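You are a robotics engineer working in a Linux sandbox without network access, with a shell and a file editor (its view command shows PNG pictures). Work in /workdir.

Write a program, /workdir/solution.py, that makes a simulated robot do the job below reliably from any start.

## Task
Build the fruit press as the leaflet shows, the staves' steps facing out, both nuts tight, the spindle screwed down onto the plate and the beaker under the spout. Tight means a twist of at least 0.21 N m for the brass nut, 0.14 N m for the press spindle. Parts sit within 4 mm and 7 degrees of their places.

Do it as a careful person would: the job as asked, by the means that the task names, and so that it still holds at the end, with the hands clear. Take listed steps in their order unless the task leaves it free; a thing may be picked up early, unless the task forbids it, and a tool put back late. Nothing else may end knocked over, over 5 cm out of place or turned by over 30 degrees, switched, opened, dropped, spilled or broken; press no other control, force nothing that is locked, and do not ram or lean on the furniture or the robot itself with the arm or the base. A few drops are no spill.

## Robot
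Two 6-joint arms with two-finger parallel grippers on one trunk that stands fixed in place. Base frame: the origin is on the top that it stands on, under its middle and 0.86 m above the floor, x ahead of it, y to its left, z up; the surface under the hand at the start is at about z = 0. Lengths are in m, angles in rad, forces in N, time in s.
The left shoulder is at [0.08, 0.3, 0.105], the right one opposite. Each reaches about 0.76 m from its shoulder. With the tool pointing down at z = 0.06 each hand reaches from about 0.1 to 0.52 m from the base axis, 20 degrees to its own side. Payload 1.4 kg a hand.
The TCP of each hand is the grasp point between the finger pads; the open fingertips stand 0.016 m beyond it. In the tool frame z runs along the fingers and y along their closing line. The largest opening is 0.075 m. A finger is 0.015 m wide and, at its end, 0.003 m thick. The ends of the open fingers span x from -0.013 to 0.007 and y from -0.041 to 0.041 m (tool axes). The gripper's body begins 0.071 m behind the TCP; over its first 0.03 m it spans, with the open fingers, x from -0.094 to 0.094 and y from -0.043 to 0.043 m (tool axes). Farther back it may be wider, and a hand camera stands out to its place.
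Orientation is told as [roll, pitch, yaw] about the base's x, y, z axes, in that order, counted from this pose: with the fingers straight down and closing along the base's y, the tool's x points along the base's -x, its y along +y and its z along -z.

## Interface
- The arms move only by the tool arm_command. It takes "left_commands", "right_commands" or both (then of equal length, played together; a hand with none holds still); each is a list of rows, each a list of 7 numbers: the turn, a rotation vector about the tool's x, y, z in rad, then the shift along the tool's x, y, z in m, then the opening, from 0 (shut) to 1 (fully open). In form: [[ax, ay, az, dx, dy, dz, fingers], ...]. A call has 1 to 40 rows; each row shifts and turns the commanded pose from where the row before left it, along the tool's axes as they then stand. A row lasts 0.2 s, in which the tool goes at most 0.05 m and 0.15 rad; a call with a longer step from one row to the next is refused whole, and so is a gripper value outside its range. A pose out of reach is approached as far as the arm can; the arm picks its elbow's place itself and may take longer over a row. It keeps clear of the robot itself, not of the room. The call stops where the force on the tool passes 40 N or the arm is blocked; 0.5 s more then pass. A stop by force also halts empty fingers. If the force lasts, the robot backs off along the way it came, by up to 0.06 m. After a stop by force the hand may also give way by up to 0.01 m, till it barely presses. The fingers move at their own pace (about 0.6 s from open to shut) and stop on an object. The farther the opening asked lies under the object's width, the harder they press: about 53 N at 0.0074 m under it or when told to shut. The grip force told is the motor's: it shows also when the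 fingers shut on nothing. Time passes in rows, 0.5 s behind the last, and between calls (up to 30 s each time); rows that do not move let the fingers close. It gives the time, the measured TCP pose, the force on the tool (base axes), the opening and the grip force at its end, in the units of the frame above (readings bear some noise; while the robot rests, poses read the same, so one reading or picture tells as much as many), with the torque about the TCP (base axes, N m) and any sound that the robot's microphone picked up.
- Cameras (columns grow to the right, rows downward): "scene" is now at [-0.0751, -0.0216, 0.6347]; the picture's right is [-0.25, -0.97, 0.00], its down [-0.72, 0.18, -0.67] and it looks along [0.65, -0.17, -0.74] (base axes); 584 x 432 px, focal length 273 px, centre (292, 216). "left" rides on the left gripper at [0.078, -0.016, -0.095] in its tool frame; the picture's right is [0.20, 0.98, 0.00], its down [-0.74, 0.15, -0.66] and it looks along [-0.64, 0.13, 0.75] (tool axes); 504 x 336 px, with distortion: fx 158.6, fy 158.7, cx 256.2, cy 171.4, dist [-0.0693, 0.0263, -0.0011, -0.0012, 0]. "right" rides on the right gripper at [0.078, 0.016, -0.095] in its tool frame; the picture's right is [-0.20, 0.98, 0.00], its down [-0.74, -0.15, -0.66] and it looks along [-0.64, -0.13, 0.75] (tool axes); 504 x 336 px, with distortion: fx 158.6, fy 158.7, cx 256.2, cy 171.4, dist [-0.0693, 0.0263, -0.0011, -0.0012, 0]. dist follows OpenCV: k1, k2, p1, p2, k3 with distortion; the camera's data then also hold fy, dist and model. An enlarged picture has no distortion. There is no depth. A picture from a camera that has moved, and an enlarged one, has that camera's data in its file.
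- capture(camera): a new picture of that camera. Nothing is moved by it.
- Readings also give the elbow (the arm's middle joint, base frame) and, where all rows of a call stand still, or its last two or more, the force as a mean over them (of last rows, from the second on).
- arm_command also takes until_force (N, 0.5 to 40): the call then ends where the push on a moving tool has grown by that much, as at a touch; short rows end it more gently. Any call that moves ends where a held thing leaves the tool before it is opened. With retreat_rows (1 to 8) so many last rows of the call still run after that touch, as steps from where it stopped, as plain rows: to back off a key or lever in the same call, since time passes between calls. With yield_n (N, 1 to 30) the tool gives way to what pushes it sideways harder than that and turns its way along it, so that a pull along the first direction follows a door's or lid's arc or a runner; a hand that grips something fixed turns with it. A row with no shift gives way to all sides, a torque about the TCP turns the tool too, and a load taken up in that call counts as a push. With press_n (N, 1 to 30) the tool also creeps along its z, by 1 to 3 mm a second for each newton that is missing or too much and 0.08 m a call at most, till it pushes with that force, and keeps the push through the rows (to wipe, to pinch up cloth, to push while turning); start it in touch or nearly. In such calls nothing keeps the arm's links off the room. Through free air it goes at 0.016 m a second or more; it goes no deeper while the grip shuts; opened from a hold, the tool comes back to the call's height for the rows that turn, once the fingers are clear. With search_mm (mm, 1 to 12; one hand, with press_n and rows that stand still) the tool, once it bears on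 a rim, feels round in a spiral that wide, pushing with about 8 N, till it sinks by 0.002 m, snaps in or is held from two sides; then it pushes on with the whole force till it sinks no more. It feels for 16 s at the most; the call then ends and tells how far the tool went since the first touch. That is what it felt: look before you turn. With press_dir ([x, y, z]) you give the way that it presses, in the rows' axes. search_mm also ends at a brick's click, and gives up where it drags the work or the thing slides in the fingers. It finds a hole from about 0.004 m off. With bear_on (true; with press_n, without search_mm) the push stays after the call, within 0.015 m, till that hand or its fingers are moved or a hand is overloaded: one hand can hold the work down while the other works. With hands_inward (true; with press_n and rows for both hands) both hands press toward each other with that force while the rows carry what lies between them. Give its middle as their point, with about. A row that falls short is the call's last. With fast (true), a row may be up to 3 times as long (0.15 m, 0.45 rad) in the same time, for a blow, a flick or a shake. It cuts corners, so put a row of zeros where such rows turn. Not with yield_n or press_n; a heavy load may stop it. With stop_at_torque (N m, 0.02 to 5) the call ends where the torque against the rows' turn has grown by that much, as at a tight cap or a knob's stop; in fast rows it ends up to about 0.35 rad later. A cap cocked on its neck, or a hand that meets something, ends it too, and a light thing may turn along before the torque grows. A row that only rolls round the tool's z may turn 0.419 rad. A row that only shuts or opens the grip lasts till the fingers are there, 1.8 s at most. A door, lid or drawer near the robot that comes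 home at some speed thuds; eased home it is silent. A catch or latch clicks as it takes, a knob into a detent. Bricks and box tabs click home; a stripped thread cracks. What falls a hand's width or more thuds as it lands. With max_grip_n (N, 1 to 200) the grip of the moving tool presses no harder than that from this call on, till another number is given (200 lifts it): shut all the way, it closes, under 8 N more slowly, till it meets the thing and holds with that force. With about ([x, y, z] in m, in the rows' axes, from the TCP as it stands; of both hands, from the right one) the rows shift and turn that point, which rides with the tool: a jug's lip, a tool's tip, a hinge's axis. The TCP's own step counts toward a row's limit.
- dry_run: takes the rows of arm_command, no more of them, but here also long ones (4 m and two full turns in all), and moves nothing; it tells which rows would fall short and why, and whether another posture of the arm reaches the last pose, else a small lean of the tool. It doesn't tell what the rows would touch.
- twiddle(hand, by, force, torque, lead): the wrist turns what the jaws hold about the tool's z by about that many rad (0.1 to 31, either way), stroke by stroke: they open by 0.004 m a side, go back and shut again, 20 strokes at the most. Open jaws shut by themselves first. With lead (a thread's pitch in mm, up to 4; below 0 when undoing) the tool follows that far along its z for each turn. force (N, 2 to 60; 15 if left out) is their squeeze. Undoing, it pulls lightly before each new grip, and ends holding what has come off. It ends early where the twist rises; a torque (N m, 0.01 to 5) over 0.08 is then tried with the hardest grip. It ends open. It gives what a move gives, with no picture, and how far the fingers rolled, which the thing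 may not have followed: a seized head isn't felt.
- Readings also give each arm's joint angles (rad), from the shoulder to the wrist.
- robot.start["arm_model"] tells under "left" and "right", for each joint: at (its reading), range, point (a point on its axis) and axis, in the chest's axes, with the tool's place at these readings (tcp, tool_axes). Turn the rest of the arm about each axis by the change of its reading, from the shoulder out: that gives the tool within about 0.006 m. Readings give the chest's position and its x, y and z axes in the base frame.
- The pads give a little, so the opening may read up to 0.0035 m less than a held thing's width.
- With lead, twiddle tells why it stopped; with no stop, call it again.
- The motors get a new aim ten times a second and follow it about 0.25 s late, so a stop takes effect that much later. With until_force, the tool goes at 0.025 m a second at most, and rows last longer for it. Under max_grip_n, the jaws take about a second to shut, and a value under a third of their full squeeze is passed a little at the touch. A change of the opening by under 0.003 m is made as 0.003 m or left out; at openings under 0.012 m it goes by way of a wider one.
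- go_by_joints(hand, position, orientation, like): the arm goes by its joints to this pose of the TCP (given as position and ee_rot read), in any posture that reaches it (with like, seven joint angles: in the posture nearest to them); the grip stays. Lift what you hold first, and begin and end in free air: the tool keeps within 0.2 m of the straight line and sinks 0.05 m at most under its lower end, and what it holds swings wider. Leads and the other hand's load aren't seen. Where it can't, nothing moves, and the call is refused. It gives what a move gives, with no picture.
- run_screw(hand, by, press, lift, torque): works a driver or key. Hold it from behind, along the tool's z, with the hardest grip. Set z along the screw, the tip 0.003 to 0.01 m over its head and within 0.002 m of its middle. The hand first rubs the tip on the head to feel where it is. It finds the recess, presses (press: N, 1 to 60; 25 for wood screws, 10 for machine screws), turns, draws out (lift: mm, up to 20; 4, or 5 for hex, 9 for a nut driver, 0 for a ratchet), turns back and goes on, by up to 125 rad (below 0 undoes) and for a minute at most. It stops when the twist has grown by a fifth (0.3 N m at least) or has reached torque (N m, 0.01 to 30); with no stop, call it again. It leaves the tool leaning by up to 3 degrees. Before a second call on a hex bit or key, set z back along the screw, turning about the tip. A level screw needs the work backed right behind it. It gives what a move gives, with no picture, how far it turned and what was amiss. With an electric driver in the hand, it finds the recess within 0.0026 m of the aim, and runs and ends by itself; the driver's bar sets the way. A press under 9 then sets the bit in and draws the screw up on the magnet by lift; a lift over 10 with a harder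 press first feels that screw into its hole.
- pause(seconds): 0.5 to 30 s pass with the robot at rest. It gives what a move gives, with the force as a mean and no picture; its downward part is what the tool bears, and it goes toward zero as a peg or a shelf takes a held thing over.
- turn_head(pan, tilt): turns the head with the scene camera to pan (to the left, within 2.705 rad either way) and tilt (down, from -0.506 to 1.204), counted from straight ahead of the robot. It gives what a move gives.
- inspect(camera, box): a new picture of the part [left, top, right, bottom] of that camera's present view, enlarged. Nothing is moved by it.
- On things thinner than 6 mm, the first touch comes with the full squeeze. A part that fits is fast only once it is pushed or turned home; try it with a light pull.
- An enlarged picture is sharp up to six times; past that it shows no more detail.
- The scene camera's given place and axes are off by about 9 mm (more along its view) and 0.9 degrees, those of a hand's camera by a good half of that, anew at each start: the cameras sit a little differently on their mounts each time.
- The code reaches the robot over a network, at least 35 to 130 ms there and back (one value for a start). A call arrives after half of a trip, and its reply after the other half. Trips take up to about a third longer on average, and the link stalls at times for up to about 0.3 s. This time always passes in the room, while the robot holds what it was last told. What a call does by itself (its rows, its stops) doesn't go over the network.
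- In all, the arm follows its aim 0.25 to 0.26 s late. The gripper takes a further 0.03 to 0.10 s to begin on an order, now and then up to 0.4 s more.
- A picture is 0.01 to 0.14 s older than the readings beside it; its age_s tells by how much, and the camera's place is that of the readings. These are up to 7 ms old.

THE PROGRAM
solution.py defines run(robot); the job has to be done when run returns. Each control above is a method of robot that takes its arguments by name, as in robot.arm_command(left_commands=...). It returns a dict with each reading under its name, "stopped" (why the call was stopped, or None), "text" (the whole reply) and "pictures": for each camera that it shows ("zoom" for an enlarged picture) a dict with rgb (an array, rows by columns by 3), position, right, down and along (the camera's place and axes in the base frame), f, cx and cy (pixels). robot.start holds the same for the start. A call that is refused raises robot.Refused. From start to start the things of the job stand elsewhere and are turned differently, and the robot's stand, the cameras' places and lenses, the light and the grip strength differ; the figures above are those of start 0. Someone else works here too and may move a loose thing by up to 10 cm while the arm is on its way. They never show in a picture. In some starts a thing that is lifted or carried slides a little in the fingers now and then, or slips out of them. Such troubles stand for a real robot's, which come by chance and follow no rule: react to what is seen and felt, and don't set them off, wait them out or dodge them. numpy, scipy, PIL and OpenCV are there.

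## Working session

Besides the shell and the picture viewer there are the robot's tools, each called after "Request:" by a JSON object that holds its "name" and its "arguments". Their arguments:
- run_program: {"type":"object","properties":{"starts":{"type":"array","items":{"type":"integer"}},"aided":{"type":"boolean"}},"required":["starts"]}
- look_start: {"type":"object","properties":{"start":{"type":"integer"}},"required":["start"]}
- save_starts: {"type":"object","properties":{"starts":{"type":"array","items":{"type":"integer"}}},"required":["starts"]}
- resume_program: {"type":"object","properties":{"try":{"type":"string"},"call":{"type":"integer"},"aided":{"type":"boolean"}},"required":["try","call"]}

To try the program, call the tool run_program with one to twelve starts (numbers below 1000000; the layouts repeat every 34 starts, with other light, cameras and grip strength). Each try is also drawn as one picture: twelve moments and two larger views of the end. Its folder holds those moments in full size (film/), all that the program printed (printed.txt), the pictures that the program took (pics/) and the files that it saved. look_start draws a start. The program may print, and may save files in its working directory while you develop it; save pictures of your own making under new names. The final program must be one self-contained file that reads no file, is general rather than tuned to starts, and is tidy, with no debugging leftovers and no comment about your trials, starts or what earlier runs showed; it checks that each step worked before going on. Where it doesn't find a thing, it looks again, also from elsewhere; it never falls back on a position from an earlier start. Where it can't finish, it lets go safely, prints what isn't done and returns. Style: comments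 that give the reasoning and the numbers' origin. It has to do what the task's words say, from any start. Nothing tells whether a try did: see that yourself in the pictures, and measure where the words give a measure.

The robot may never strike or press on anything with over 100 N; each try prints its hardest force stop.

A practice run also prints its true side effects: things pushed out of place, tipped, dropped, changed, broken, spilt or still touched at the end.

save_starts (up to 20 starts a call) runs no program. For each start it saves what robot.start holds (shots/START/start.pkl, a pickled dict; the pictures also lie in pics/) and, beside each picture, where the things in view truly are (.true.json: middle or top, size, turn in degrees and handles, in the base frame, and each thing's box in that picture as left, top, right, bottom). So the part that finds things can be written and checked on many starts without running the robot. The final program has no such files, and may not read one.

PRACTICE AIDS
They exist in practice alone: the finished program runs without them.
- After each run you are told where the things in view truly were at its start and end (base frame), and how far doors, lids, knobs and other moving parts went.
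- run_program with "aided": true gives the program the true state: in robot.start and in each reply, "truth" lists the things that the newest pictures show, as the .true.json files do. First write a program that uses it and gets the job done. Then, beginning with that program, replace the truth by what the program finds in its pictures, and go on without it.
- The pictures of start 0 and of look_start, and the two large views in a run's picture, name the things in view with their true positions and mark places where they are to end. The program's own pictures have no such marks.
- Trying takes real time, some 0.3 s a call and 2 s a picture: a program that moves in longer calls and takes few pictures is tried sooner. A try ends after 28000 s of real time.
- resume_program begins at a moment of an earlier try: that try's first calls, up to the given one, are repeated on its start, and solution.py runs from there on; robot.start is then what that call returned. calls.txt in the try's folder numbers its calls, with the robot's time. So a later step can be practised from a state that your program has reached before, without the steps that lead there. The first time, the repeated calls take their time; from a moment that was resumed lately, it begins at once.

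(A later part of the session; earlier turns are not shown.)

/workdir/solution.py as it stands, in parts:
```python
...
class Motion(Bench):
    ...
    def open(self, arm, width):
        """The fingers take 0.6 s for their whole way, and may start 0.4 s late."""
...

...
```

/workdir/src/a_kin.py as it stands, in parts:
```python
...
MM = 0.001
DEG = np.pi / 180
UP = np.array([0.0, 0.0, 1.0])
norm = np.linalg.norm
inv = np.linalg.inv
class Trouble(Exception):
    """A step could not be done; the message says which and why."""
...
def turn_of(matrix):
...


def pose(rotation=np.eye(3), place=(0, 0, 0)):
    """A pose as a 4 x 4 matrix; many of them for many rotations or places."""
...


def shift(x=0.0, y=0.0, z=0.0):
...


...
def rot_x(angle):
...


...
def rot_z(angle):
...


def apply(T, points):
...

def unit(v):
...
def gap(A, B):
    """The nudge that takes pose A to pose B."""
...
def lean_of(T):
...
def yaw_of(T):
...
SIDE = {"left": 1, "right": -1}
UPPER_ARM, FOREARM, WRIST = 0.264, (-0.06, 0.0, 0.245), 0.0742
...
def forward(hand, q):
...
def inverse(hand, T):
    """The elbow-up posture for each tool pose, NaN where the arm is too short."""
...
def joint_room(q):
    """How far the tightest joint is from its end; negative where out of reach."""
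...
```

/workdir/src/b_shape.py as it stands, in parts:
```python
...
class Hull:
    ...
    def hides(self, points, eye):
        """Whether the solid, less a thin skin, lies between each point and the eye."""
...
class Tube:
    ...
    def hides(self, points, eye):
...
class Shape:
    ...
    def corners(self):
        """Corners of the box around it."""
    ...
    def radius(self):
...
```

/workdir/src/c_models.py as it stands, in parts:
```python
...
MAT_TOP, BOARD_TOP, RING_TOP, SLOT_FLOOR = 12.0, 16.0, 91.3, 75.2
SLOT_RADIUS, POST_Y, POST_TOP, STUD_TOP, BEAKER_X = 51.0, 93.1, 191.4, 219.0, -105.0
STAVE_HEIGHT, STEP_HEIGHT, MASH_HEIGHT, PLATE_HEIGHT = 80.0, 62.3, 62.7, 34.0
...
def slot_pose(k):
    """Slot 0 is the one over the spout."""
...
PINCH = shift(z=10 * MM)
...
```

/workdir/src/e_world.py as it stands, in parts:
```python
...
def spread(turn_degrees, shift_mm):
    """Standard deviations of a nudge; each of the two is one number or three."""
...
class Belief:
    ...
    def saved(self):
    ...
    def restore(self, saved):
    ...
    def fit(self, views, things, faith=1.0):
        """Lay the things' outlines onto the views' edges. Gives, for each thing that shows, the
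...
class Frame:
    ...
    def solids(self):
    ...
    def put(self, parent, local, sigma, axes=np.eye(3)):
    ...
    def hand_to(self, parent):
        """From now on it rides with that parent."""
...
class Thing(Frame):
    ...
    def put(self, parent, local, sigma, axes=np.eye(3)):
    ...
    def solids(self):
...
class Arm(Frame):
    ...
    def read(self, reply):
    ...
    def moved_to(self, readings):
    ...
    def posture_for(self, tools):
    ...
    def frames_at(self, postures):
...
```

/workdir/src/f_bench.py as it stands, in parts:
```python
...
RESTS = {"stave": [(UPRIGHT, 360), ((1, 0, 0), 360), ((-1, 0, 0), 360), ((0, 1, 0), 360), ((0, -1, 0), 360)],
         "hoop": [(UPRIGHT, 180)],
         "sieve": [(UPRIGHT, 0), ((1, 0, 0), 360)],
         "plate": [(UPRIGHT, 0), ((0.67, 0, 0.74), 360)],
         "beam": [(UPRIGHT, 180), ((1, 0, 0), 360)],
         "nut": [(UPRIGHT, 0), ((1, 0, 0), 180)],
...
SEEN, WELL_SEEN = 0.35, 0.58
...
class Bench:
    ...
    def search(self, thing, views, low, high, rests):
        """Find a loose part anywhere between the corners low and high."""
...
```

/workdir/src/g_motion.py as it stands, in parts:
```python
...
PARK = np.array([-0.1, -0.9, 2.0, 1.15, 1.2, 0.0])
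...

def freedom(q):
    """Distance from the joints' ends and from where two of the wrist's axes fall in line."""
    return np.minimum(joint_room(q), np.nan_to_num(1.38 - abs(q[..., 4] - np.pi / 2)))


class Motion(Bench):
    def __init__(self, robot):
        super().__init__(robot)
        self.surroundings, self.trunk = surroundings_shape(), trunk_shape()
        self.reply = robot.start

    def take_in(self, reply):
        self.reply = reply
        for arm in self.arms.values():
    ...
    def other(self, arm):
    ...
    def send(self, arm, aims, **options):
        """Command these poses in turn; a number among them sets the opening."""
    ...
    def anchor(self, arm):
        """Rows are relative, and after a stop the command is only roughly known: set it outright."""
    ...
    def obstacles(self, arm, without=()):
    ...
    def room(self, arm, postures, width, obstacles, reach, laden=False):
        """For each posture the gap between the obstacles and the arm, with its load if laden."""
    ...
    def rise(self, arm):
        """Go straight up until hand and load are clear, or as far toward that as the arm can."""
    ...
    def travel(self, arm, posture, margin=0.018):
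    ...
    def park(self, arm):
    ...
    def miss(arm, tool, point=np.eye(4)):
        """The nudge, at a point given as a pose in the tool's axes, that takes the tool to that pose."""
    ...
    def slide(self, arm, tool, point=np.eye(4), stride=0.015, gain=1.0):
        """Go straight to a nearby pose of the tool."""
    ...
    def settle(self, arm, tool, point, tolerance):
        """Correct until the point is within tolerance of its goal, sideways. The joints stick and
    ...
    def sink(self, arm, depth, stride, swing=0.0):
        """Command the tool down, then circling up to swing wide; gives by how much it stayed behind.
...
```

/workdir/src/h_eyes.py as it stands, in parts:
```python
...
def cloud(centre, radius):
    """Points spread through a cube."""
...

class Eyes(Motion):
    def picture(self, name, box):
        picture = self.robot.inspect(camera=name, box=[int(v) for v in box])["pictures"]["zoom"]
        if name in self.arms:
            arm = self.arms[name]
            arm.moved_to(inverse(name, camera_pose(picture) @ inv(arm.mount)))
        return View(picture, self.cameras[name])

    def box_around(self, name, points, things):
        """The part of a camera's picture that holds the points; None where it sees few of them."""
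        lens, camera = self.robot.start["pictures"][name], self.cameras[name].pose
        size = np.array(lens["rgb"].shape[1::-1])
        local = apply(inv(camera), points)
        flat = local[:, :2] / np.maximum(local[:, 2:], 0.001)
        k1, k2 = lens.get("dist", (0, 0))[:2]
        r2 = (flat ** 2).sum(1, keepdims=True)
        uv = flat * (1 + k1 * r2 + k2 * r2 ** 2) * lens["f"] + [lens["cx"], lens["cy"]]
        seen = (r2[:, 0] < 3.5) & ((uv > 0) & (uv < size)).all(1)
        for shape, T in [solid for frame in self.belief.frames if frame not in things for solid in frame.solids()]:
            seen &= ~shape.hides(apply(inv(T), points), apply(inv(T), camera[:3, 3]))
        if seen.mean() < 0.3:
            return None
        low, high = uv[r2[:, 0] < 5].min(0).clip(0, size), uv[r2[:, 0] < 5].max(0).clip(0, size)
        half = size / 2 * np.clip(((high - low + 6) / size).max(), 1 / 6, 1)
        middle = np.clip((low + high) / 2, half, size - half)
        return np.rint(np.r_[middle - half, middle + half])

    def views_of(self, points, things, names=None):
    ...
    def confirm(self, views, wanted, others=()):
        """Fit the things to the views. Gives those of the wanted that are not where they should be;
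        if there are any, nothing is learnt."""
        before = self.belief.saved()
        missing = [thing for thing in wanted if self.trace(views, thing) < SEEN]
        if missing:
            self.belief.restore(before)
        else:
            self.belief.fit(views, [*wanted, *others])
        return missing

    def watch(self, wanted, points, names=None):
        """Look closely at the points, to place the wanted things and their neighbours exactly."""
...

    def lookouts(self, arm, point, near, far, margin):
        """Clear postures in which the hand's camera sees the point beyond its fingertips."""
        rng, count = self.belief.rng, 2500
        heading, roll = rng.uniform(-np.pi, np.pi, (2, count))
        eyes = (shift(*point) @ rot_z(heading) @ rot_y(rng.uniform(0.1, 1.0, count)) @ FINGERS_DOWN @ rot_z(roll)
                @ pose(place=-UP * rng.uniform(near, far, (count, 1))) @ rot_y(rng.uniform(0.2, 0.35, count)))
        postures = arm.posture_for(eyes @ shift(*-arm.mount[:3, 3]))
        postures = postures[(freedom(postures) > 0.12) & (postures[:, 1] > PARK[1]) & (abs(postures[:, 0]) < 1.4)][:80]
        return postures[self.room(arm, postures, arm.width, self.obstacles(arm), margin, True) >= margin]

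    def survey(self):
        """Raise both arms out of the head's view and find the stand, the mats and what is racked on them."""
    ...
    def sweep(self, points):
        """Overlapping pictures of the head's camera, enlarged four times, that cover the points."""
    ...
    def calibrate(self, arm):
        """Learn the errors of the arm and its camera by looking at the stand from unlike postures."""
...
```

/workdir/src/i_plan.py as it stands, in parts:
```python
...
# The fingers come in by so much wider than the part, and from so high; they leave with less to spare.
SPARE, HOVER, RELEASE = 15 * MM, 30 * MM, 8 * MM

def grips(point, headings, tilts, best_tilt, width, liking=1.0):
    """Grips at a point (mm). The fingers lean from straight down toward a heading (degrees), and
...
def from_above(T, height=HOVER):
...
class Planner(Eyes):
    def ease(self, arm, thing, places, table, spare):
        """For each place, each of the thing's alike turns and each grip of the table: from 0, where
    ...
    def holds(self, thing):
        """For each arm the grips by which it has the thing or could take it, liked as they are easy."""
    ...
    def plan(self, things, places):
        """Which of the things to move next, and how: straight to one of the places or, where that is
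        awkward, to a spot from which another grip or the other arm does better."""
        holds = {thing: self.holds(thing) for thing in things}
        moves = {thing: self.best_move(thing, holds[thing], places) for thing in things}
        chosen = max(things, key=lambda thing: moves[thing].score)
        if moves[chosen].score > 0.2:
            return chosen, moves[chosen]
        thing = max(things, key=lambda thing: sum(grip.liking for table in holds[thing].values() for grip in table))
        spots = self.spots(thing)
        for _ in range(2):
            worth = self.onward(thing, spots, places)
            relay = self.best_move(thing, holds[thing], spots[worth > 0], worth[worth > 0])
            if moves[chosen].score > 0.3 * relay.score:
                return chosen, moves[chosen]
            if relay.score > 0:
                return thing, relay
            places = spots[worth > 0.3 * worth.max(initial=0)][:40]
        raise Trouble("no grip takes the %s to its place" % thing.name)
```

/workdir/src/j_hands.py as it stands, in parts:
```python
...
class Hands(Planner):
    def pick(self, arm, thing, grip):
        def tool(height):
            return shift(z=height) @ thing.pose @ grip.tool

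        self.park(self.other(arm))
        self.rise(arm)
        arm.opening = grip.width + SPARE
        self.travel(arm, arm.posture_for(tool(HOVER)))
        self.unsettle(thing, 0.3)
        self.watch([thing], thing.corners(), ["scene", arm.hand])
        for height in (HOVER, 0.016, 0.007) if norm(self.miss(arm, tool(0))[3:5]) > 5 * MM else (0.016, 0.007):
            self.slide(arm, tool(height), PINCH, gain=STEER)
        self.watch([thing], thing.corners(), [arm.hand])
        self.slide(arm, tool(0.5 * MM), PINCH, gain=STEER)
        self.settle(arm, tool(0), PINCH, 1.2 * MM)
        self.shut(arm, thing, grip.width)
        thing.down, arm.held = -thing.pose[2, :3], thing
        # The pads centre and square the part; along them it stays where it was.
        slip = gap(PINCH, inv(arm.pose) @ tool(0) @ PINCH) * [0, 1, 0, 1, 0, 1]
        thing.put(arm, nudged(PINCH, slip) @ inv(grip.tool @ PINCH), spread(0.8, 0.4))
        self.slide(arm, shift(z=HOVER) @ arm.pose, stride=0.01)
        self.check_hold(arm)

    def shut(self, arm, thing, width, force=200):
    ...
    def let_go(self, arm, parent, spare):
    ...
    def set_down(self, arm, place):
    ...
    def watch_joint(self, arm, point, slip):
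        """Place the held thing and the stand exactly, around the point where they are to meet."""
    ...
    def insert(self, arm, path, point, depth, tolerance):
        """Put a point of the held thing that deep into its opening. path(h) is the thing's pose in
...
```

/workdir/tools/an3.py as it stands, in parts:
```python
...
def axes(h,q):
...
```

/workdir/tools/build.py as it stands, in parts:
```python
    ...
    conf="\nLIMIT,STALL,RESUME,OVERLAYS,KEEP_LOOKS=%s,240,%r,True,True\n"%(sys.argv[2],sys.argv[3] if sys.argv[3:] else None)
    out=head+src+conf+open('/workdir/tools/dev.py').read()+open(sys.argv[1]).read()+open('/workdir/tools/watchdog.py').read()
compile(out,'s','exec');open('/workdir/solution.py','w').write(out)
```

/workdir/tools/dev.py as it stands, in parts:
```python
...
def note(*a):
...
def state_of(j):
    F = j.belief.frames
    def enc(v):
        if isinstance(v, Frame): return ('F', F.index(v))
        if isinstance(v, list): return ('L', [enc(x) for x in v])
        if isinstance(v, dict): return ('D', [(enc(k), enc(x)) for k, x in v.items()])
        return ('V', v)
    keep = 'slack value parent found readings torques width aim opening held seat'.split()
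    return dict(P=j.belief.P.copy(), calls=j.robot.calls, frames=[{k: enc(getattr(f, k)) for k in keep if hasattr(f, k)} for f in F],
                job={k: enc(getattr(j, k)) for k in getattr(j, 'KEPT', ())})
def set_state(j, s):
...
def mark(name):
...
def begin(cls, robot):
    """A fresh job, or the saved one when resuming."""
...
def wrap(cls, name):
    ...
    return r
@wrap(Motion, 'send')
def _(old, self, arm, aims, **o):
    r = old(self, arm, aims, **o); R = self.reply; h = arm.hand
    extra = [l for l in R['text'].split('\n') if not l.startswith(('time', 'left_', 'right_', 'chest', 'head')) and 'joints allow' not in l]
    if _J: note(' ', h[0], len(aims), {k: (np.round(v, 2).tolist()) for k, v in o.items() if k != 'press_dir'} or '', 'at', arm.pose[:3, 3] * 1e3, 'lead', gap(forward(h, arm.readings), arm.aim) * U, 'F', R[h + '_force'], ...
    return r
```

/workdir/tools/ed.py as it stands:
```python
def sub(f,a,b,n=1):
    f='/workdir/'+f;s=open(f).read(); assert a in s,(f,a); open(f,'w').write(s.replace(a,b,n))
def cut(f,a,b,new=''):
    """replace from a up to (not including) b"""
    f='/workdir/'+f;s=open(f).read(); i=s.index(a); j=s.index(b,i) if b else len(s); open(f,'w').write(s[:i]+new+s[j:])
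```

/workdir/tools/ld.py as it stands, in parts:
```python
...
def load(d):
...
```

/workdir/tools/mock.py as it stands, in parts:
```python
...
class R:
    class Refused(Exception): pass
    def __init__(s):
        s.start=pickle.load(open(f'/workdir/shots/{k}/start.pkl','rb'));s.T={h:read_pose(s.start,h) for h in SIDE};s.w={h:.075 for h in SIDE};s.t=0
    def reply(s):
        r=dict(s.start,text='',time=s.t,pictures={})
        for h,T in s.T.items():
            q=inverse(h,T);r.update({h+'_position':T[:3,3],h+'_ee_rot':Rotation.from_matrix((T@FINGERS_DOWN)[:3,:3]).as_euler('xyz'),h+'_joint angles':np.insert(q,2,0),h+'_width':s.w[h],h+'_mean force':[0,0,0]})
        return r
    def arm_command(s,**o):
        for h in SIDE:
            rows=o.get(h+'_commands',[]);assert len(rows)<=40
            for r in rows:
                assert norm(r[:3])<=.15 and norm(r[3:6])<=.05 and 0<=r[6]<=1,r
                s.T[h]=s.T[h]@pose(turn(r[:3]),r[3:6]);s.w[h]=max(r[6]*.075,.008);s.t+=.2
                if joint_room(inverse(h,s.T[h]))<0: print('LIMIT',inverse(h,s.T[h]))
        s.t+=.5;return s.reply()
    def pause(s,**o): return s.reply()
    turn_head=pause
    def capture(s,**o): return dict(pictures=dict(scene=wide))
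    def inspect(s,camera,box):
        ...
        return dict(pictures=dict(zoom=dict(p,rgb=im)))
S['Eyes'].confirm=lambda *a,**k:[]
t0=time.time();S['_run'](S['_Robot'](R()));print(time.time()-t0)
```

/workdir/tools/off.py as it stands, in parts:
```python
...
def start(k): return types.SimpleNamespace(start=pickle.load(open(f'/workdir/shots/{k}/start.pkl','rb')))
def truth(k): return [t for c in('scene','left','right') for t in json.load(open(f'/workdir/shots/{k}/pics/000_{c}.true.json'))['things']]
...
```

```bash
cd /workdir && python - <<'E'
exec(open('tools/ed.py').read())
sub('src/h_eyes.py','''class Eyes(Motion):
''','''class Eyes(Motion):
    def __init__(self, robot):
        super().__init__(robot)
        self.lost, self.seats = [], {}

''')
sub('src/h_eyes.py','''        if missing:
            raise Trouble("the %s is not where''','''        if missing:
            self.lost += missing
            raise Trouble("the %s is not where''')
cut('src/h_eyes.py','        seen = (r2','        if seen.mean()','''        seen = (r2[:, 0] < 3.5) & ((uv > 0) & (uv < size)).all(1) & self.in_sight(points, [camera[:3, 3]], things)[0]
''')
sub('src/h_eyes.py','''    def box_around(''','''    def in_sight(self, points, eyes, ignored):
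        """For each eye, which of the points no solid hides."""
        seen = np.ones((len(eyes), len(points)), bool)
        for shape, T in [solid for frame in self.belief.frames if frame not in ignored for solid in frame.solids()]:
            local = apply(inv(T), points)
            seen &= [~shape.hides(local, eye) for eye in apply(inv(T), eyes)]
        return seen

    def box_around(''')
sub('src/h_eyes.py','def lookouts(self, arm, point, near, far, margin):','def lookouts(self, arm, point, near, far, margin, slant=1.0):')
sub('src/h_eyes.py','rng.uniform(0.1, 1.0, count)','rng.uniform(0.1, slant, count)')
sub('src/h_eyes.py','''        return postures[self.room(arm, postures, arm.width, self.obstacles(arm), margin, True) >= margin]
''','''        if not len(postures):
            return postures
        return postures[self.room(arm, postures, arm.width, self.obstacles(arm), margin, True) >= margin]

    def attend(self, arm, point, near=0.15):
        """Bring an idle hand's camera to where it sees the point from another side than the head does."""
        postures = self.lookouts(arm, point, near, near + 0.15, 0.045, 1.45)
        if len(postures):
            eyes = (arm.frames_at(postures)[6] @ arm.mount)[:, :3, 3]
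            seen = self.in_sight(cloud(point, 0.015), eyes, [arm, *arm.fingers.values()]).mean(1)
            across = norm(np.cross(unit(eyes - point), unit(self.head.pose[:3, 3] - point)), axis=1)
            self.travel(arm, postures[(seen ** 2 * across / np.sqrt(norm(eyes - point, axis=1))).argmax()], 0.03)
''')
s=open('src/h_eyes.py').read().rstrip()+'''

    def review(self, wanted):
        """See that what is loose still lies where it did, and find again what does not."""
        loose = [thing for thing in self.fixed + self.parts
                 if thing not in self.seats and not isinstance(thing.parent, Arm)]
        known = [thing for thing in loose if thing.found]
        views = self.views_of(np.concatenate([thing.corners() for thing in known]), self.belief.frames, ["scene"])
        before = self.belief.saved()
        support = self.belief.fit(views, known)
        self.belief.restore(before)
        for thing in known:
            if thing in self.lost or support.get(thing, (1, 0))[0] < SEEN:
                views = self.views_of(cloud(thing.corners().mean(0), thing.shape.radius()), [thing])
                if self.confirm(views, [thing]) if views else thing in self.lost:
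                    self.find(thing)
        self.lost = []
        if not any(thing.found for thing in wanted):
            self.find(wanted[0])

    def find(self, thing):
        for arm in self.arms.values():
            self.park(arm)
        area = apply(self.stand.pose, cloud((-0.06, 0, 0.04), np.array([0.21, 0.43, 0.04])))
        if thing in self.fixed or self.search(thing, self.sweep(area), area.min(0), area.max(0), RESTS[thing.name]) < SEEN:
            raise KeyError("the %s is not to be found" % thing.name)


'''
open('src/h_eyes.py','w').write(s)
open('src/k_job.py','w').write('''# ---------------------------------------------------------------- the job

HOOP_SEAT = shift(z=(SLOT_FLOOR + STEP_HEIGHT) * MM) @ rot_z(np.pi / 2)
SIEVE_SEAT, PLATE_SEAT = shift(z=RING_TOP * MM), shift(z=(RING_TOP + MASH_HEIGHT) * MM)
BEAM_SEAT, BEAKER_SEAT = shift(z=POST_TOP * MM), shift(BEAKER_X * MM, 0, BOARD_TOP * MM)
STAVE_TOP, SIEVE_TOP = (SLOT_FLOOR + STAVE_HEIGHT) * MM, (RING_TOP + 82) * MM


class Job(Hands):
    def sits(self, thing, seat):
        """Whether it is safely within the 4 mm and 7 degrees that the task allows."""
        T, middle = inv(self.stand.pose @ seat) @ thing.pose, thing.shape.middle()
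        turned = lean_of(T) if thing.round else norm(turn_of((T @ thing.alike)[:, :3, :3]), axis=1).min()
        return thing.found and norm(apply(T, middle) - middle) < 3.5 * MM and turned < 6 * DEG

    def recover(self):
        """After a mishap: note what has been dropped, and free the fingers that carry nothing."""
        for arm in self.arms.values():
            if arm.held and (arm.width < 0.8 * MM or arm.held in self.lost):
                self.lost.append(arm.held)
                arm.held.hand_to(None)
                arm.held = None
            if not arm.held and arm.opening <= arm.width - 3 * MM:
                self.send(arm, [arm.width + SPARE])
            self.rise(arm)

    def install(self, things, seat, ways, put_in):
        """Bring one of the things to its seat, which is given in the stand's axes. Each of the ways
        lists poses in the seat's axes that must be within reach; put_in goes on from the first."""
        trouble = None
        for _ in range(8):
            try:
                if trouble:
                    self.recover()
                held = [thing for thing in things if isinstance(thing.parent, Arm)]
                if not held:
                    self.review(things)
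                    for thing in things:
                        if self.sits(thing, seat):
                            thing.hand_to(self.stand)
                            self.seats[thing] = seat
                            return
                trouble, places = None, self.stand.pose @ seat @ np.array(ways)
                thing, move = self.plan(held or [thing for thing in things if thing.found], places)
                if not held:
                    self.pick(move.arm, thing, move.grip)
                    thing, move = self.plan([thing], places)
                if move.home:
                    self.park(self.other(move.arm))
                    self.travel(move.arm, move.arm.posture_for(move.place[0] @ inv(thing.value)))
                    put_in(move.arm, seat @ inv(places[0, -1]) @ move.place[-1])
                    self.let_go(move.arm, self.stand, RELEASE)
                    self.watch([self.stand, thing], thing.corners(), ["scene", move.arm.hand])
                else:
                    self.set_down(move.arm, move.place)
            except Trouble as error:
                trouble = error
        raise trouble or Trouble("the %s does not come to sit in its place" % things[0].name)

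    def lower_in(self, things, seat, mouth, tolerance):
        """Install a part that goes straight down into an opening, whose mouth is at that height."""
        depth = mouth - seat[2, 3]

        def put_in(arm, goal):
            self.watch_joint(arm, np.eye(4), 1)
            self.insert(arm, lambda h: shift(z=depth + h) @ goal, np.eye(4), depth, tolerance)

        self.install(things, seat, [[shift(z=depth + ABOVE), np.eye(4)]], put_in)

    def fit_staves(self):
        # From far to near, so that those already in hide the next slot from neither camera.
        for slot in (4, 5, 3, 6, 7, 2, 8, 1, 9, 0)[len(self.seats):]:
            self.lower_in([stave for stave in self.staves if stave not in self.seats], slot_pose(slot),
                          RING_TOP * MM, 0.5 * MM)

    def fit_hoop(self):
        self.lower_in([self.hoop], HOOP_SEAT, STAVE_TOP, MM)

    def fit_sieve(self):
        self.lower_in([self.sieve], SIEVE_SEAT, STAVE_TOP, MM)

    def fit_plate(self):
        self.lower_in([self.plate], PLATE_SEAT, SIEVE_TOP, MM)

    def fit_beam(self):
        """It goes on aslant, one hole at a time: the first stud then is a pivot for finding the second."""
        depth, first_in = (STUD_TOP - POST_TOP) * MM, 5 * MM

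        def put_in(arm, goal):
            end = np.sign((inv(self.stand.pose @ goal) @ arm.pose @ PINCH)[1, 3])
            near, far = shift(y=end * POST_Y * MM), shift(y=-end * POST_Y * MM)

            def slanted(near_height, far_height):
                slope = -end * (far_height - near_height) / (2 * POST_Y * MM)
                return goal @ near @ shift(z=depth + near_height) @ rot_x(slope) @ inv(near)

            self.attend(self.other(arm), apply(self.stand.pose, UP * STUD_TOP * MM), 0.18)
            self.watch_joint(arm, near, 1)
            self.insert(arm, lambda h: slanted(h, h + 2.4 * first_in), near, first_in, 0.5 * MM)
            self.insert(arm, lambda h: slanted(min(h, -first_in), h), far, depth, 0.5 * MM)

        self.install([self.beam], BEAM_SEAT, [[shift(z=depth + ABOVE), np.eye(4)]], put_in)

    def set_beaker(self):
        """The spout is too low to lift it over the guide, so it slides in from the open end."""
        def put_in(arm, goal):
            def tool(back, height):
                return self.stand.pose @ shift(-back, 0, height) @ goal @ inv(self.beaker.value)

            self.watch_joint(arm, np.eye(4), 1)
            for height in (0.012, 0.005):
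                self.slide(arm, tool(0.04, height), self.beaker.value, gain=STEER)
            self.watch_joint(arm, np.eye(4), 0.2)
            for back in (0.028, 0.016, 0.006, 0.001):
                self.slide(arm, tool(back, 0.003), self.beaker.value, 0.006, STEER)
            self.settle(arm, tool(0.0005, 0.003), self.beaker.value, 1.2 * MM)
            self.sink(arm, 6 * MM, 2 * MM)

        self.install([self.beaker], BEAKER_SEAT, [[shift(-0.04, 0, 0.025), shift(-0.04), np.eye(4)]], put_in)


''')
sub('tools/dev.py',"keep = 'slack value","keep = 'down adrift slack value")
sub('tools/dev.py',"getattr(j, 'KEPT', ())","('lost', 'seats')")
cut('tools/dev.py',"@wrap(Motion, 'send')",None,'''@wrap(Motion, 'send')
def _(old, self, arm, aims, **o):
    q0 = arm.readings; r = ''
    try: return old(self, arm, aims, **o)
    except Stopped as e: r = str(e)[:300]; raise
    finally:
        R = self.reply; h = arm.hand
        extra = [l for l in R['text'].split('\\n') if not l.startswith(('time', 'left_', 'right_', 'chest', 'head')) and 'joints allow' not in l]
        if _J:
            import sys; f = sys._getframe(2); who = f.f_code.co_name + '<' + f.f_back.f_code.co_name
            p = (inv(self.stand.pose) @ (arm.held.pose if arm.held else arm.pose @ PINCH))[:3, 3]
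            note(' ', h[0], who, len(aims), {k: (np.round(v, 2).tolist()) for k, v in o.items() if k != 'press_dir'} or '', 'at', p * 1e3, 'lead', gap(forward(h, arm.readings), arm.aim) * U, 'F', R[h + '_force'], 'M', R[h + '_wrist_torque'], 'w %.1f' % (arm.width * 1e3), R[h + '_gripper_force'], r, ' '.join(extra)[:300] if not r else '')
            with open('sends.txt', 'a') as f: print(self.robot.calls, SIDE[h], int(bool(arm.held)), *np.r_[q0, arm.readings, inverse(h, arm.aim), R[h + '_wrist_torque'], R[h + '_force']].round(5), file=f)
@wrap(Motion, 'slide')
def _(old, self, arm, tool, point=np.eye(4), *a, **k):
    old(self, arm, tool, point, *a, **k); note('     miss', self.miss(arm, tool, point) * U)
@wrap(Motion, 'sink')
def _(old, self, arm, *a):
    r = old(self, arm, *a); note('   SINK', np.array(a) * 1e3, 'behind %.1f' % (r * 1e3)); return r
@wrap(Planner, 'plan')
def _(old, self, things, places):
    t, m = old(self, things, places); z = m.grip.tool[:3, 2]
    note('PLAN', t.name, self.parts.index(t), m.arm.hand, 'score %.2f' % m.score, 'home' if m.home else 'spot %s' % (m.place[-1][:3, 3] * 1e3), 'w %.0f tilt %.0f' % (m.grip.width * 1e3, np.arccos(-z[2]) / DEG), (m.grip.tool @ PINCH)[:3, 3] * 1e3)
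    return t, m
@wrap(Hands, 'watch_joint')
def _(old, self, arm, point, slip):
    old(self, arm, point, slip); t = arm.held; T = inv(self.stand.pose @ self.goal) @ t.pose @ point
    note('JOINT', slip, t.name, np.r_[T[:2, 2], yaw_of(T), T[:3, 3]] * U, 'pinch', (inv(t.value) @ PINCH)[:3, 3] * 1e3)
@wrap(Job, 'install')
def _(old, self, things, seat, *a):
    self.goal = seat; t0 = _time.time(); _N.clear(); old(self, things, seat, *a); t = list(self.seats)[-1]; T = inv(seat) @ t.value
    note('SEAT', t.name, np.r_[T[:2, 2], yaw_of(T), T[:3, 3]] * U); print(t.name[:3], '%ds' % (_time.time() - t0), ''.join(_N), end='; '); mark(t.name)
_N = []
def _count(cls, name, letter):
    wrap(cls, name)(lambda old, self, *a, **k: (_N.append(letter), old(self, *a, **k))[1])
_count(Hands, 'pick', 'P'); _count(Hands, 'set_down', 'D'); _count(Hands, 'watch_joint', '.'); _count(Eyes, 'find', 'F')
@wrap(Trouble, '__init__')
def _(old, self, *a):
    old(self, *a)
    if _J: note('TROUBLE', *a); _N.append('!')
''')
open('exp/m2.py','w').write('''
def which(robot):
    import glob
    for f in glob.glob('/workdir/shots/*/start.pkl'):
        if np.allclose(_pk.load(open(f, 'rb'))['pictures']['scene']['position'], robot.start['pictures']['scene']['position']): return int(f.split('/')[-2])
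def run(robot):
    j = begin(Job, robot); k = which(robot)
    V = j.survey(); j.confirm(V, [], [j.stand])
    for t in [j.sieve, j.plate, j.beaker, j.spindle]:
        c = j.mats[t is not j.beaker].corners(); note(t.name, j.search(t, V, c.min(0) - .1, c.max(0) + .05, RESTS[t.name][:1]))
    j.spindle.found = False
    del V
    L, R = j.arms.values()
    for arm in (R, L):
        j.calibrate(arm); note(arm.value / DEG, gap(arm.mount, arm.camera.value) * U, (j.stand.pose @ shift(-.0425))[:3, 3] * 1e3)
        if arm is R:
            for x, y in ((-.17, .05), (-.17, -.09), (-.04, -.09), (-.04, .05)):
                p = apply(j.mats[1].pose, (x, y, .02)); Q = j.lookouts(R, p, .24, .3, .04, .6)
                if len(Q):
                    j.travel(R, Q[norm(Q - R.posture, axis=1).argmin()], .04)
                    j.confirm(j.views_of(cloud(p, np.array([.09, .09, .01])), j.belief.frames, ['right']), [], [j.beam, j.sieve, j.plate, j.stand])
            j.park(R); j.anchor(R); j.send(R, [R.aim])
            j.confirm([j.picture('right', (0, 0, 504, 336))], [], [j.stand])
    mark('calibrated')
    if k in (0, 1, 2, 3, 4, 5):
        j.fit_staves(); j.fit_hoop()
    else:
        for step in (j.fit_sieve, j.fit_plate, j.fit_beam, j.set_beaker):
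            try: step()
            except Trouble as e: print(e); break
''')
sub('tools/mock.py',"    turn_head=pause","    turn_head=go_by_joints=pause")
sub('tools/mock.py',"S['Eyes'].confirm=lambda *a,**k:[]","S['Eyes'].confirm=lambda *a,**k:[]\ndef shut(j,arm,thing,width,force=0):\n    j.robot._r.least=width-.001;j.send(arm,[0.0])\nS['Hands'].shut=shut")
sub('tools/mock.py',"max(r[6]*.075,.008)","r[6]*.075 or s.least")
E
python tools/build.py exp/m2.py 1100 && (OMP_NUM_THREADS=1 timeout 400 python tools/mock.py 3; grep -E "PLAN|TROUBLE" /tmp/mock/log.txt | cut -c1-150 | head -50)
```

```text
3 mat 0.70 0.58 stand 0.87 0.62 0.65 0.66 0.64 0.69 0.74 0.75 0.72 0.78 hoop 0.78 mat 0.63 beam 0.75 [-0.1 -0.9  0.   1.5  0.  -5.7] t 0.6 1.8
   
sta 5s PDP...; sta 5s PDP...; sta 4s PDP...; sta 9s PDP!P!P...; sta 2s P...; sta 2s P...; sta 5s PDP...; sta 5s PDP...; LIMIT [-2.1 -0.3  1.2  4.2  2.1  2.9]
LIMIT [-2.1 -0.3  1.2  4.2  2.2  2.9]
LIMIT [-2.1 -0.2  1.2  4.3  2.2  2.9]
LIMIT [-2.1 -0.2  1.2 -2.   2.2  2.9]
LIMIT [-2.1 -0.2  1.2 -2.   2.2  2.9]
LIMIT [-2.2 -0.2  1.2  4.2  2.2  2.9]
LIMIT [-2.2 -0.2  1.3  4.2  2.2  2.9]
LIMIT [-2.3 -0.3  1.3  4.1  2.2  3. ]
LIMIT [-2.4 -0.3  1.4  4.   2.2  3. ]
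LIMIT [-2.5 -0.4  1.4  3.9  2.1  3. ]
LIMIT [-2.5 -0.4  1.5  3.8  2.1  3. ]
LIMIT [-2.6 -0.5  1.5  3.7  2.1  3. ]
sta 5s PDP...; sta 4s PDP...; hoo 1s P...; 62.86345338821411
66 85/13/13 PLAN stave 3 left score 0.83 spot [351.9  98.5  12. ] w 9 tilt 35 [ 3.  0. 73.]
77 93/14/14 PLAN stave 3 left score 0.92 spot [271.2 112.4  12. ] w 8 tilt 35 [ 3.  -0.  73.5]
95 107/15/15 PLAN stave 3 right score 0.94 home w 9 tilt 35 [ 3.  0. 73.]
106 117/15/16 PLAN stave 3 right score 0.99 home w 8 tilt 35 [ 3.  -0.1 73.5]
132 129/18/19 PLAN stave 2 right score 0.66 spot [327.3  23.6  16. ] w 9 tilt 50 [ 3.  0. 73.]
143 138/19/19 PLAN stave 2 right score 0.80 spot [322.7 110.8  12. ] w 8 tilt 50 [ 3.  -0.1 73.5]
164 152/21/21 PLAN stave 2 left score 0.80 home w 9 tilt 50 [ 3.  0. 73.]
175 163/21/21 PLAN stave 2 left score 0.96 home w 8 tilt 50 [ 3.   0.1 73.5]
200 175/23/24 PLAN stave 0 left score 0.29 spot [199.   44.3   0. ] w 9 tilt 20 [ 3.  0. 73.]
211 186/24/24 PLAN stave 0 left score 0.44 spot [163.8  36.7   0. ] w 8 tilt 20 [ 3.   0.  73.5]
226 201/25/25 PLAN stave 0 right score 0.44 home w 9 tilt 55 [ 3.  0. 73.]
238 212/25/25 PLAN stave 0 right score 0.70 home w 8 tilt 55 [ 3.  -0.  73.5]
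263 223/27/28 PLAN stave 4 left score 0.47 spot [168.1   5.2   0. ] w 24 tilt 30 [ 2.  0. 72.]
275 233/28/28 PLAN stave 4 left score 0.93 spot [318.8 109.6  12. ] w 23 tilt 30 [ 2.   0.  72.5]
293 246/29/29 PLAN stave 4 left score 0.95 home w 9 tilt 35 [ 3.  0. 73.]
293 246/31/31 TROUBLE the left arm finds no clear way
297 246/32/32 PLAN stave 4 left score 0.95 home w 9 tilt 35 [ 3.  0. 73.]
297 246/34/34 TROUBLE the left arm finds no clear way
301 247/35/35 PLAN stave 4 left score 0.95 home w 9 tilt 35 [ 3.  0. 73.]
311 255/35/35 PLAN stave 4 left score 0.97 home w 8 tilt 35 [ 3.   0.1 73.5]
336 267/37/37 PLAN stave 1 right score 0.42 home w 9 tilt 60 [ 3.  0. 73.]
348 280/37/38 PLAN stave 1 right score 0.67 home w 8 tilt 60 [ 3.   0.  73.5]
375 293/40/40 PLAN stave 9 left score 0.78 home w 9 tilt 40 [ 3.  0. 73.]
387 304/41/41 PLAN stave 9 left score 0.98 home w 8 tilt 40 [ 3.  -0.  73.5]
412 317/44/44 PLAN stave 8 left score 0.56 spot [182.1  -0.4   0. ] w 9 tilt 40 [ 3.  0. 73.]
423 324/45/45 PLAN stave 8 left score 0.96 spot [154.7 -43.    0. ] w 8 tilt 40 [ 3.   0.1 73.6]
442 339/46/46 PLAN stave 8 right score 0.96 home w 9 tilt 35 [ 3.  0. 73.]
455 351/46/46 PLAN stave 8 right score 0.98 home w 8 tilt 35 [ 3.  -0.  73.5]
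482 361/49/49 PLAN stave 7 left score 0.47 spot [147.8  62.8   0. ] w 24 tilt 30 [ 2.  0. 72.]
494 371/50/50 PLAN stave 7 left score 0.95 spot [258.2   6.5  16. ] w 23 tilt 30 [ 2.   0.  72.5]
512 385/51/51 PLAN stave 7 left score 0.96 home w 9 tilt 35 [ 3.  0. 73.]
523 395/52/52 PLAN stave 7 left score 0.99 home w 8 tilt 35 [ 3.   0.  73.5]
548 404/55/55 PLAN stave 5 left score 0.49 spot [159.2 -52.3   0. ] w 24 tilt 30 [ 2.  0. 72.]
559 413/56/56 PLAN stave 5 left score 0.97 spot [247.8 -58.   16. ] w 23 tilt 30 [ 2.   0.  72.5]
577 429/57/57 PLAN stave 5 right score 0.98 home w 9 tilt 30 [ 3.  0. 73.]
588 444/57/57 PLAN stave 5 right score 0.98 home w 8 tilt 30 [ 3.   0.1 73.5]
613 456/60/60 PLAN stave 6 left score 0.45 spot [181.3  -8.4   0. ] w 24 tilt 30 [ 2.  0. 72.]
625 465/61/61 PLAN stave 6 left score 0.91 spot [176.8 -66.2   0. ] w 23 tilt 30 [ 2.   0.  72.5]
640 480/61/61 PLAN stave 6 right score 0.91 home w 9 tilt 30 [ 3.  0. 73.]
651 490/62/62 PLAN stave 6 right score 0.91 home w 8 tilt 30 [ 3.   0.1 73.5]
674 500/64/64 PLAN hoop 10 right score 0.89 home w 8 tilt 35 [ -0. -69.   8.]
685 508/64/64 PLAN hoop 10 right score 0.93 home w 7 tilt 35 [ -0.  -69.    8.5]
```

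```bash
cd /workdir && python - <<'E'
exec(open('tools/ed.py').read())
cut('src/g_motion.py','def freedom(','class Motion','''def freedom(q):
    """Distance in rad from the joints' ends and from where the arm is hard to steer: with two of
    the wrist's axes in line, or with the wrist over the arm's foot."""
    lift, fore, pitch = np.moveaxis(np.cumsum(q[..., 1:4], -1), -1, 0)
    out = UPPER_ARM * np.sin(lift) + FOREARM[0] * np.cos(fore) + FOREARM[2] * np.sin(fore) + WRIST * np.sin(pitch)
    return np.minimum(joint_room(q), np.nan_to_num(np.minimum(1.38 - abs(q[..., 4] - np.pi / 2), (out - 0.02) / 0.2)))


''')
E
cat > tools/t13.py <<'E'
import t1
from t1 import *
t1.Bench=Job
print(freedom(PARK))
for k in map(int,sys.argv[1:]):
    j,V,d=survey(k,False)
    for a in j.arms.values(): a.moved_to(PARK)
    print(j.stand.pose[:3,3]*1e3,yaw_of(j.stand.pose)/DEG)
    T=GRIPS['stave'][:70];f=lambda e:' '.join(''.join('.123456789#'[int(np.ceil(x*10))] for x in e[a:b]) for a,b in((0,19),(25,44),(50,60),(60,70)))
    for i,s in enumerate(j.staves): print('stave',i,' | '.join(f(j.ease(a,s,from_above(s.pose)[None],T,SPARE)[0,0]) for a in j.arms.values()))
    for full in (0,1):
        if full:
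            for i,s in enumerate(j.staves): s.put(j.stand,slot_pose(i),spread(1,1))
        for i,s in enumerate(j.staves): print('slot ',i,' | '.join(f(j.ease(a,s,from_above(j.stand.pose@slot_pose(i))[None],T,RELEASE)[0,0]) for a in j.arms.values()))
E
cd tools && OMP_NUM_THREADS=1 timeout 200 python t13.py 3
```

```text
0.11032381498472578
3 mat 0.70 0.58 stand 0.87 0.62 0.65 0.66 0.64 0.69 0.74 0.75 0.72 0.78 hoop 0.78 mat 0.63 beam 0.75 [-0.1 -0.9  0.   1.5  0.  -5.7] t 0.5 1.7
   
[377.3 -66.9   0. ] -5.388246030504736
stave 0 .......56777763.... 344555555431....... ...2455554 .......... | ................... ................... .......... ..........
stave 1 ....355665531...... 123345566666....... ...2455554 .......... | ................... ................... .......... ..........
stave 2 4455555543......... ...1345677883...... ...2455554 .......... | ................97. ................... .......... ..........
stave 3 455566542.......... .....2457889999.... ...1455554 .......... | ................... ................... .........4 ..........
stave 4 4555............... ..........59###.... ....455554 .......... | ................... ................... .......554 11........
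stave 5 ................... 11111.............. ....455554 .......... | ................... ................... .......... ..........
stave 6 ................... ................... ....455554 .......... | ................... ................... .......... ..........
stave 7 222221............. ..........111...... ....355554 .......... | ................... ................... .......... ..........
stave 8 444321............. ..........24566.... ....355554 .......... | ................... ................... .........4 ..........
stave 9 44442.............. ..........25788.... .....55554 .......... | ..............8.... ................... ........54 ..........
slot  0 ................... ...........48##9984 ......4554 .......... | .........479###9984 ................... .....45554 ..........
slot  1 ................... ...........7###9988 .......... .......... | ................... ................... ....255554 ..........
slot  2 ................... .............9#9988 .......... .......... | 44332.............. .........1579999987 .......... ..........
slot  3 ................... ................... .......... .......554 | ................... .........3.34435555 .......... ..........
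slot  4 ................... ................... .......... .......554 | ................... .........28###3.... 1......... ........22
slot  5 ...............8984 ................... .......... .......554 | ................... ...........27999984 .......... .....15554
slot  6 ............9#3.... ................... .......... .......... | ................... ................... .......... .....35554
slot  7 ...........24435555 ................... .......... .......... | .............124455 1.................. .......... ......5554
slot  8 .............688887 331................ .......... .......... | ..........69###9988 ................... .1........ ..........
slot  9 ................... ................... .....35554 .......... | .........59####9988 ................... .......... ..........
slot  0 ................... ...........4897532. .......... .......... | .........379#97532. ................... .......... ..........
slot  1 ................... ...........7##8532. .......... .......... | ................... ................... .......... ..........
slot  2 ................... .............97532. .......... .......... | ................... .........157987532. .......... ..........
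slot  3 ................... ................... .......... .......... | ................... .........3.3443532. .......... ..........
slot  4 ................... ................... .......... .......... | ................... .........28###3.... .......... ..........
slot  5 ...............432. ................... .......... .......... | ................... ...........2787532. .......... ..........
slot  6 ............993.... ................... .......... .......... | ................... ................... .......... ..........
slot  7 ...........2443532. ................... .......... .......... | .............12432. ................... .......... ..........
slot  8 .............56432. ................... .......... .......... | ..........69#98532. ................... .......... ..........
slot  9 ................... ................... .......... .......... | .........59###8532. ................... .......... ..........
```

```bash
cd /workdir && python - <<'E'
exec(open('tools/ed.py').read())
sub('src/i_plan.py','15 * MM, 30 * MM, 8 * MM','15 * MM, 25 * MM, 8 * MM')
sub('src/i_plan.py','''        thing = max(things, key=lambda thing: sum(grip.liking for table in holds[thing].values() for grip in table))
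''','''        # The detour is spent on the one that is least likely to go straight anywhere else.
        likings = {thing: [grip.liking for table in holds[thing].values() for grip in table] for thing in things}
        thing = max(things, key=lambda thing: (min(max(likings[thing], default=0), 0.25), -sum(likings[thing])))
''')
sub('src/j_hands.py','(HOVER, 0.016, 0.007) if norm(self.miss(arm, tool(0))[3:5]) > 5 * MM else (0.016, 0.007)','(HOVER, 0.015, 0.007) if norm(self.miss(arm, tool(0))[3:5]) > 5 * MM else (0.015, 0.007)')
E
python tools/build.py exp/m2.py 1000 && (OMP_NUM_THREADS=1 timeout 400 python tools/mock.py 6; grep -E "PLAN|TROUBLE" /tmp/mock/log.txt | cut -c1-150 | head -50)
```

```text
6 mat 0.83 0.79 0.78 0.79 0.81 0.78 0.79 0.77 0.79 0.80 hoop 0.84 stand 0.84 mat 0.82 0.77 beam 0.65 [-0.2 -0.2  0.   0.9  0.2 -1.8] t 0.5 1.9
   
sie 2s P...; pla 2s P...; no grip takes the beam to its place
49.70773363113403
69 69/12/12 PLAN sieve 11 left score 0.97 home w 3 tilt 40 [28.2 28.2 76. ]
80 79/12/13 PLAN sieve 11 left score 0.98 home w 2 tilt 40 [28.2 28.2 76.5]
108 94/15/15 PLAN plate 12 left score 0.97 home w 22 tilt 35 [ 0.  0. 28.]
119 103/15/15 PLAN plate 12 left score 0.98 home w 21 tilt 35 [-0.   0.  28.5]
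144 114/18/19 PLAN beam 13 right score 0.23 spot [ 307.5 -146.3   12. ] w 28 tilt 15 [ -0. -28.   9.]
156 123/19/19 PLAN beam 13 right score 0.34 spot [313.  -57.5  12. ] w 27 tilt 15 [ -0.  -27.8   9.5]
173 138/24/24 TROUBLE no grip takes the beam to its place
175 138/29/29 TROUBLE no grip takes the beam to its place
177 138/34/34 TROUBLE no grip takes the beam to its place
179 138/38/38 TROUBLE no grip takes the beam to its place
181 138/43/43 TROUBLE no grip takes the beam to its place
183 138/48/47 TROUBLE no grip takes the beam to its place
185 138/52/52 TROUBLE no grip takes the beam to its place
```

```bash
cd /workdir && cat > tools/t14.py <<'E'
from off import *
def setup(k):
    j=Job(start(k));T={t['name']:t for t in truth(k)}
    P=lambda n:shift(*T[n]['middle'][:2])@rot_z(T[n]['turn']*DEG)
    for a in j.arms.values(): a.moved_to(PARK)
    return j,T,P
if __name__=='__main__':
  print(truth(0)[0])
E
cd tools && python t14.py; grep -n "truth\|true.json" feas.py | head
```

```text
{'name': 'press stand', 'centre': [0.353, -0.12, 0.11], 'size': [0.224, 0.255, 0.219], 'yaw': -84.0, 'tilt': 0, 'foot_top_z': [0.0, 0.219], 'box': [239, 180, 348, 314]}
6:    th=json.load(open(f'/workdir/shots/{k}/pics/000_scene.true.json'))['things'];T={t['name'].split()[1]:t for t in th}
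8:        for t in json.load(open(f'/workdir/shots/{k}/pics/000_{c}.true.json'))['things']:
```

```bash
cd /workdir && sed -n 5,20p tools/feas.py | cut -c1-260; python - <<'E'
import json
for k in (0,6,13):
  for t in json.load(open(f'shots/{k}/pics/000_scene.true.json'))['things']:
    if 'stave' not in t['name']: print(k,t['name'],t['centre'],t['yaw'],t['tilt'])
E
```

```text
def layout(k):
    th=json.load(open(f'/workdir/shots/{k}/pics/000_scene.true.json'))['things'];T={t['name'].split()[1]:t for t in th}
    for c in('left','right'):
        for t in json.load(open(f'/workdir/shots/{k}/pics/000_{c}.true.json'))['things']:
            T.setdefault(t['name'].split()[1],t)
            if all(t['centre']!=u['centre'] for u in th): th.append(t)
    sv=np.array([t['centre'] for t in th if t['name']=='oak stave']);assert len(sv)==10
    L=shift(*sv.mean(0)[:2])@rot_z((T['stave']['yaw']+90)*DEG)
    O=dict(left=L,right=L@shift(0,-.553),leaflet=L@shift(.082,-.411),sur=L,trunk=np.eye(4),stand=shift(*T['stand']['centre'][:2])@rot_z((T['stand']['yaw']+90)*DEG)@shift(.0425),hoop=L@shift(-.1465,.04,.02),beam=L@shift(.033,-.548,.022))
    for n in('sieve','plate','beaker'):
        if n in T: O[n]=shift(*T[n]['centre'][:2],T[n]['foot_top_z'][0])
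    for i in range(10): O['stave%d'%i]=L@shift((i//5-.5)*.067,(2-i%5)*.052,.012)
    return O
obs=lambda O,skip=():[(SH[n.rstrip('0123456789')],T) for n,T in O.items() if not n.startswith(tuple(skip))]
def grasp(p,heading,tilt): return shift(*np.array(p)*MM)@rot_z(heading*DEG)@rot_y(-tilt*DEG)@FINGERS_DOWN
def ok(hand,T,width,ob,lifts=(0,),need=0.0003):
0 press stand [0.353, -0.12, 0.11] -84.0 0
0 steel hoop [0.244, 0.181, 0.027] -85.0 0
0 mash sieve [0.315, -0.324, 0.053] -135.0 0
0 press plate [0.175, -0.343, 0.017] -109.0 0
0 press beam [0.478, -0.384, 0.034] -85.0 0
0 juice beaker [0.222, 0.045, 0.034] -50.0 0
6 press stand [0.354, 0.116, 0.11] -100.0 0
6 steel hoop [0.344, 0.435, 0.027] -100.0 0
6 mash sieve [0.339, -0.096, 0.053] 26.0 0
6 press plate [0.206, -0.078, 0.029] -42.0 0
6 press beam [0.415, -0.172, 0.034] -100.0 0
6 juice beaker [0.261, 0.295, 0.034] 152.0 0
13 press stand [0.354, -0.048, 0.11] -79.0 0
13 steel hoop [0.229, 0.246, 0.027] -79.0 0
13 mash sieve [0.405, -0.233, 0.053] -79.0 0
13 press plate [0.266, -0.261, 0.029] 47.0 0
13 press beam [0.516, -0.294, 0.034] -79.0 0
13 juice beaker [0.147, 0.118, 0.022] -94.0 0
```

```bash
cd /workdir && cat > tools/t14.py <<'E'
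from off import *
KS=[0,1,2,3,4,5,6,7,8,10,11,12,13,14,15]
def setup(k):
    j=Job(start(k));th=truth(k);T={t['name'].split()[1]:t for t in th};z=spread(0,0)
    P=lambda n:shift(*T[n]['centre'][:2],T[n]['foot_top_z'][0])@rot_z((T[n]['yaw']+90)*DEG)
    for a in j.arms.values(): a.moved_to(PARK)
    sv=np.unique([t['centre'] for t in th if t['name']=='oak stave'],axis=0);L=shift(*sv.mean(0)[:2])@rot_z((T['stave']['yaw']+90)*DEG)
    j.mats[0].put(None,L,z);j.mats[1].put(None,P('beam')@shift(-.0335,0,-.022),z);j.stand.put(None,P('stand')@shift(.0425),z)
    for n in 'hoop sieve plate beam beaker'.split(): getattr(j,n).put(None,P(n),z)
    for i,s in enumerate(j.staves): s.put(None,L@shift((i//5-.5)*.067,(2-i%5)*.052,.012),z)
    return j
def build(j):
    for t,T in [(s,slot_pose(i)) for i,s in enumerate(j.staves)]+[(j.hoop,HOOP_SEAT),(j.sieve,SIEVE_SEAT),(j.plate,PLATE_SEAT)]: t.put(j.stand,T,spread(0,0))
f=lambda e:''.join('.123456789#'[int(np.ceil(x*10))] for x in e)
if __name__=='__main__':
  for k in KS:
    j=setup(k);build(j);print(k,j.stand.pose[:2,3]*1e3,round(yaw_of(j.stand.pose)/DEG),j.beam.pose[:2,3]*1e3)
    tl=range(10,70,10)
    G=[grips((0,y,9),(90,),tl,40,28.4) for y in(-50,-28,28)]+[grips((0,0,26),(h,),tl,40,24) for h in range(0,180,15)]
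    for n,T,h in(('rack',j.beam.pose,.025),('seat',j.stand.pose@BEAM_SEAT,.045)):
        o=[]
        for a in j.arms.values():
            E=[j.ease(a,j.beam,from_above(T,h)[None],g,SPARE)[0].max(0) for g in G];o.append(' '.join(map(f,E[:3]+[np.max(E[3:],0)])))
        print('  ',n,' | '.join(o))
E
cd tools && OMP_NUM_THREADS=1 timeout 200 python t14.py
```

```text
0 [ 395.3 -115.6] 6 [ 478. -384.]
   rack ...... ...... ...... ...... | 5555.. 78##.. 79##9. 79###.
   seat ....#9 ....#9 ...... ....#9 | ...... ...... ...... ..6##9
1 [353.7 111.9] -11 [ 420. -175.]
   rack ...55. ...##. ....4. ...##. | ...... 8..... 89##9. 89###.
   seat ...... ...... ...... ..7##9 | ...##9 ...9#9 ....4. ....#9
2 [ 339.5 -133. ] 0 [ 416. -406.]
   rack ...... ...... ...... ...... | 65554. 89##9. 89##9. 89###.
   seat ...6#9 ....#9 ....4. ....#9 | ...... ...... ...13. ..7##9
3 [381.3 -63.7] -5 [ 429. -340.]
   rack ...... ...... ...... ...... | 5542.. 7887.. 79997. 89###.
   seat ....89 ....99 ....4. ...9#9 | ...289 ...499 ...54. ..5##9
4 [378.9  23.4] 10 [ 501. -223.]
   rack ...... ...... ...... ...... | 42.... 552... 67762. 79###.
   seat ...8#9 ...9#9 ...64. ...##9 | .....7 ....38 ....3. ...##9
5 [ 415.1 -109.1] 8 [ 522. -369.]
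   rack ...... ...... ...... ...... | 4554.. 5799.. 479#9. 69###.
   seat ....#9 ....#9 ...... ....#9 | ...... ...... ...... ..4##9
6 [395.9 108.6] -10 [ 415. -172.]
   rack ...... ...#.. ....9. ...##. | ...... 8..... 89##9. 89###.
   seat ...... ...... ...... ..6##9 | ...5#9 ....#9 ...... ....#9
7 [ 353.5 -107. ] 0 [ 408. -385.]
   rack ...... ...... ...... ...... | 6655.. 89##.. 89##9. 89###.
   seat ...6#9 ....#9 ....4. ....#9 | ...... ....14 ...34. ..7##9
8 [361.3 -21.3] 5 [ 455. -286.]
   rack ...... ...... ...... ...... | 5542.. 7887.. 78998. 89###.
   seat ...8#9 ...8#9 ...54. ...##9 | ....58 ....79 ...14. ..3##9
10 [349.9  16.4] 10 [ 488. -244.]
   rack ...... ...... ...... ...... | 542... 675... 68885. 79###.
   seat ..29#9 ..29#9 ...74. ..4##9 | ....58 ....79 ....4. ...##9
11 [379.4 149.4] -13 [ 386. -131.]
   rack .45... ..##.. ...#9. ..###. | ...... 8..... 89##9. 89###.
   seat ...... ...... ...... ..7##9 | ....#9 ....#9 ...... ....#9
12 [379.1 131.1] -8 [ 411. -148.]
   rack ..5... ..9#.. ...#9. ..###. | ...... 85.... 89##9. 89###.
   seat ...... ...... ...... ..7##9 | ....#9 ....#9 ...... ....#9
13 [395.7 -39.9] 11 [ 516. -294.]
   rack ...... ...... ...... ...... | 4443.. 6787.. 57998. 79###.
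   seat ...9#9 ...8#9 ....4. ...9#9 | ...... ...... ...... ...##9
14 [390.3   1.7] 5 [ 486. -262.]
   rack ...... ...... ...... ...... | 541... 665... 78873. 79###.
   seat ...699 ...6#9 ...34. ...##9 | ....48 ....69 ....4. ...##9
15 [370.1  15.9] 8 [ 477. -244.]
   rack ...... ...... ...... ...... | 542... 7761.. 7887.. 79###.
   seat ...8#9 ...9#9 ...64. ..1##9 | ....48 ....69 ....4. ...##9
```

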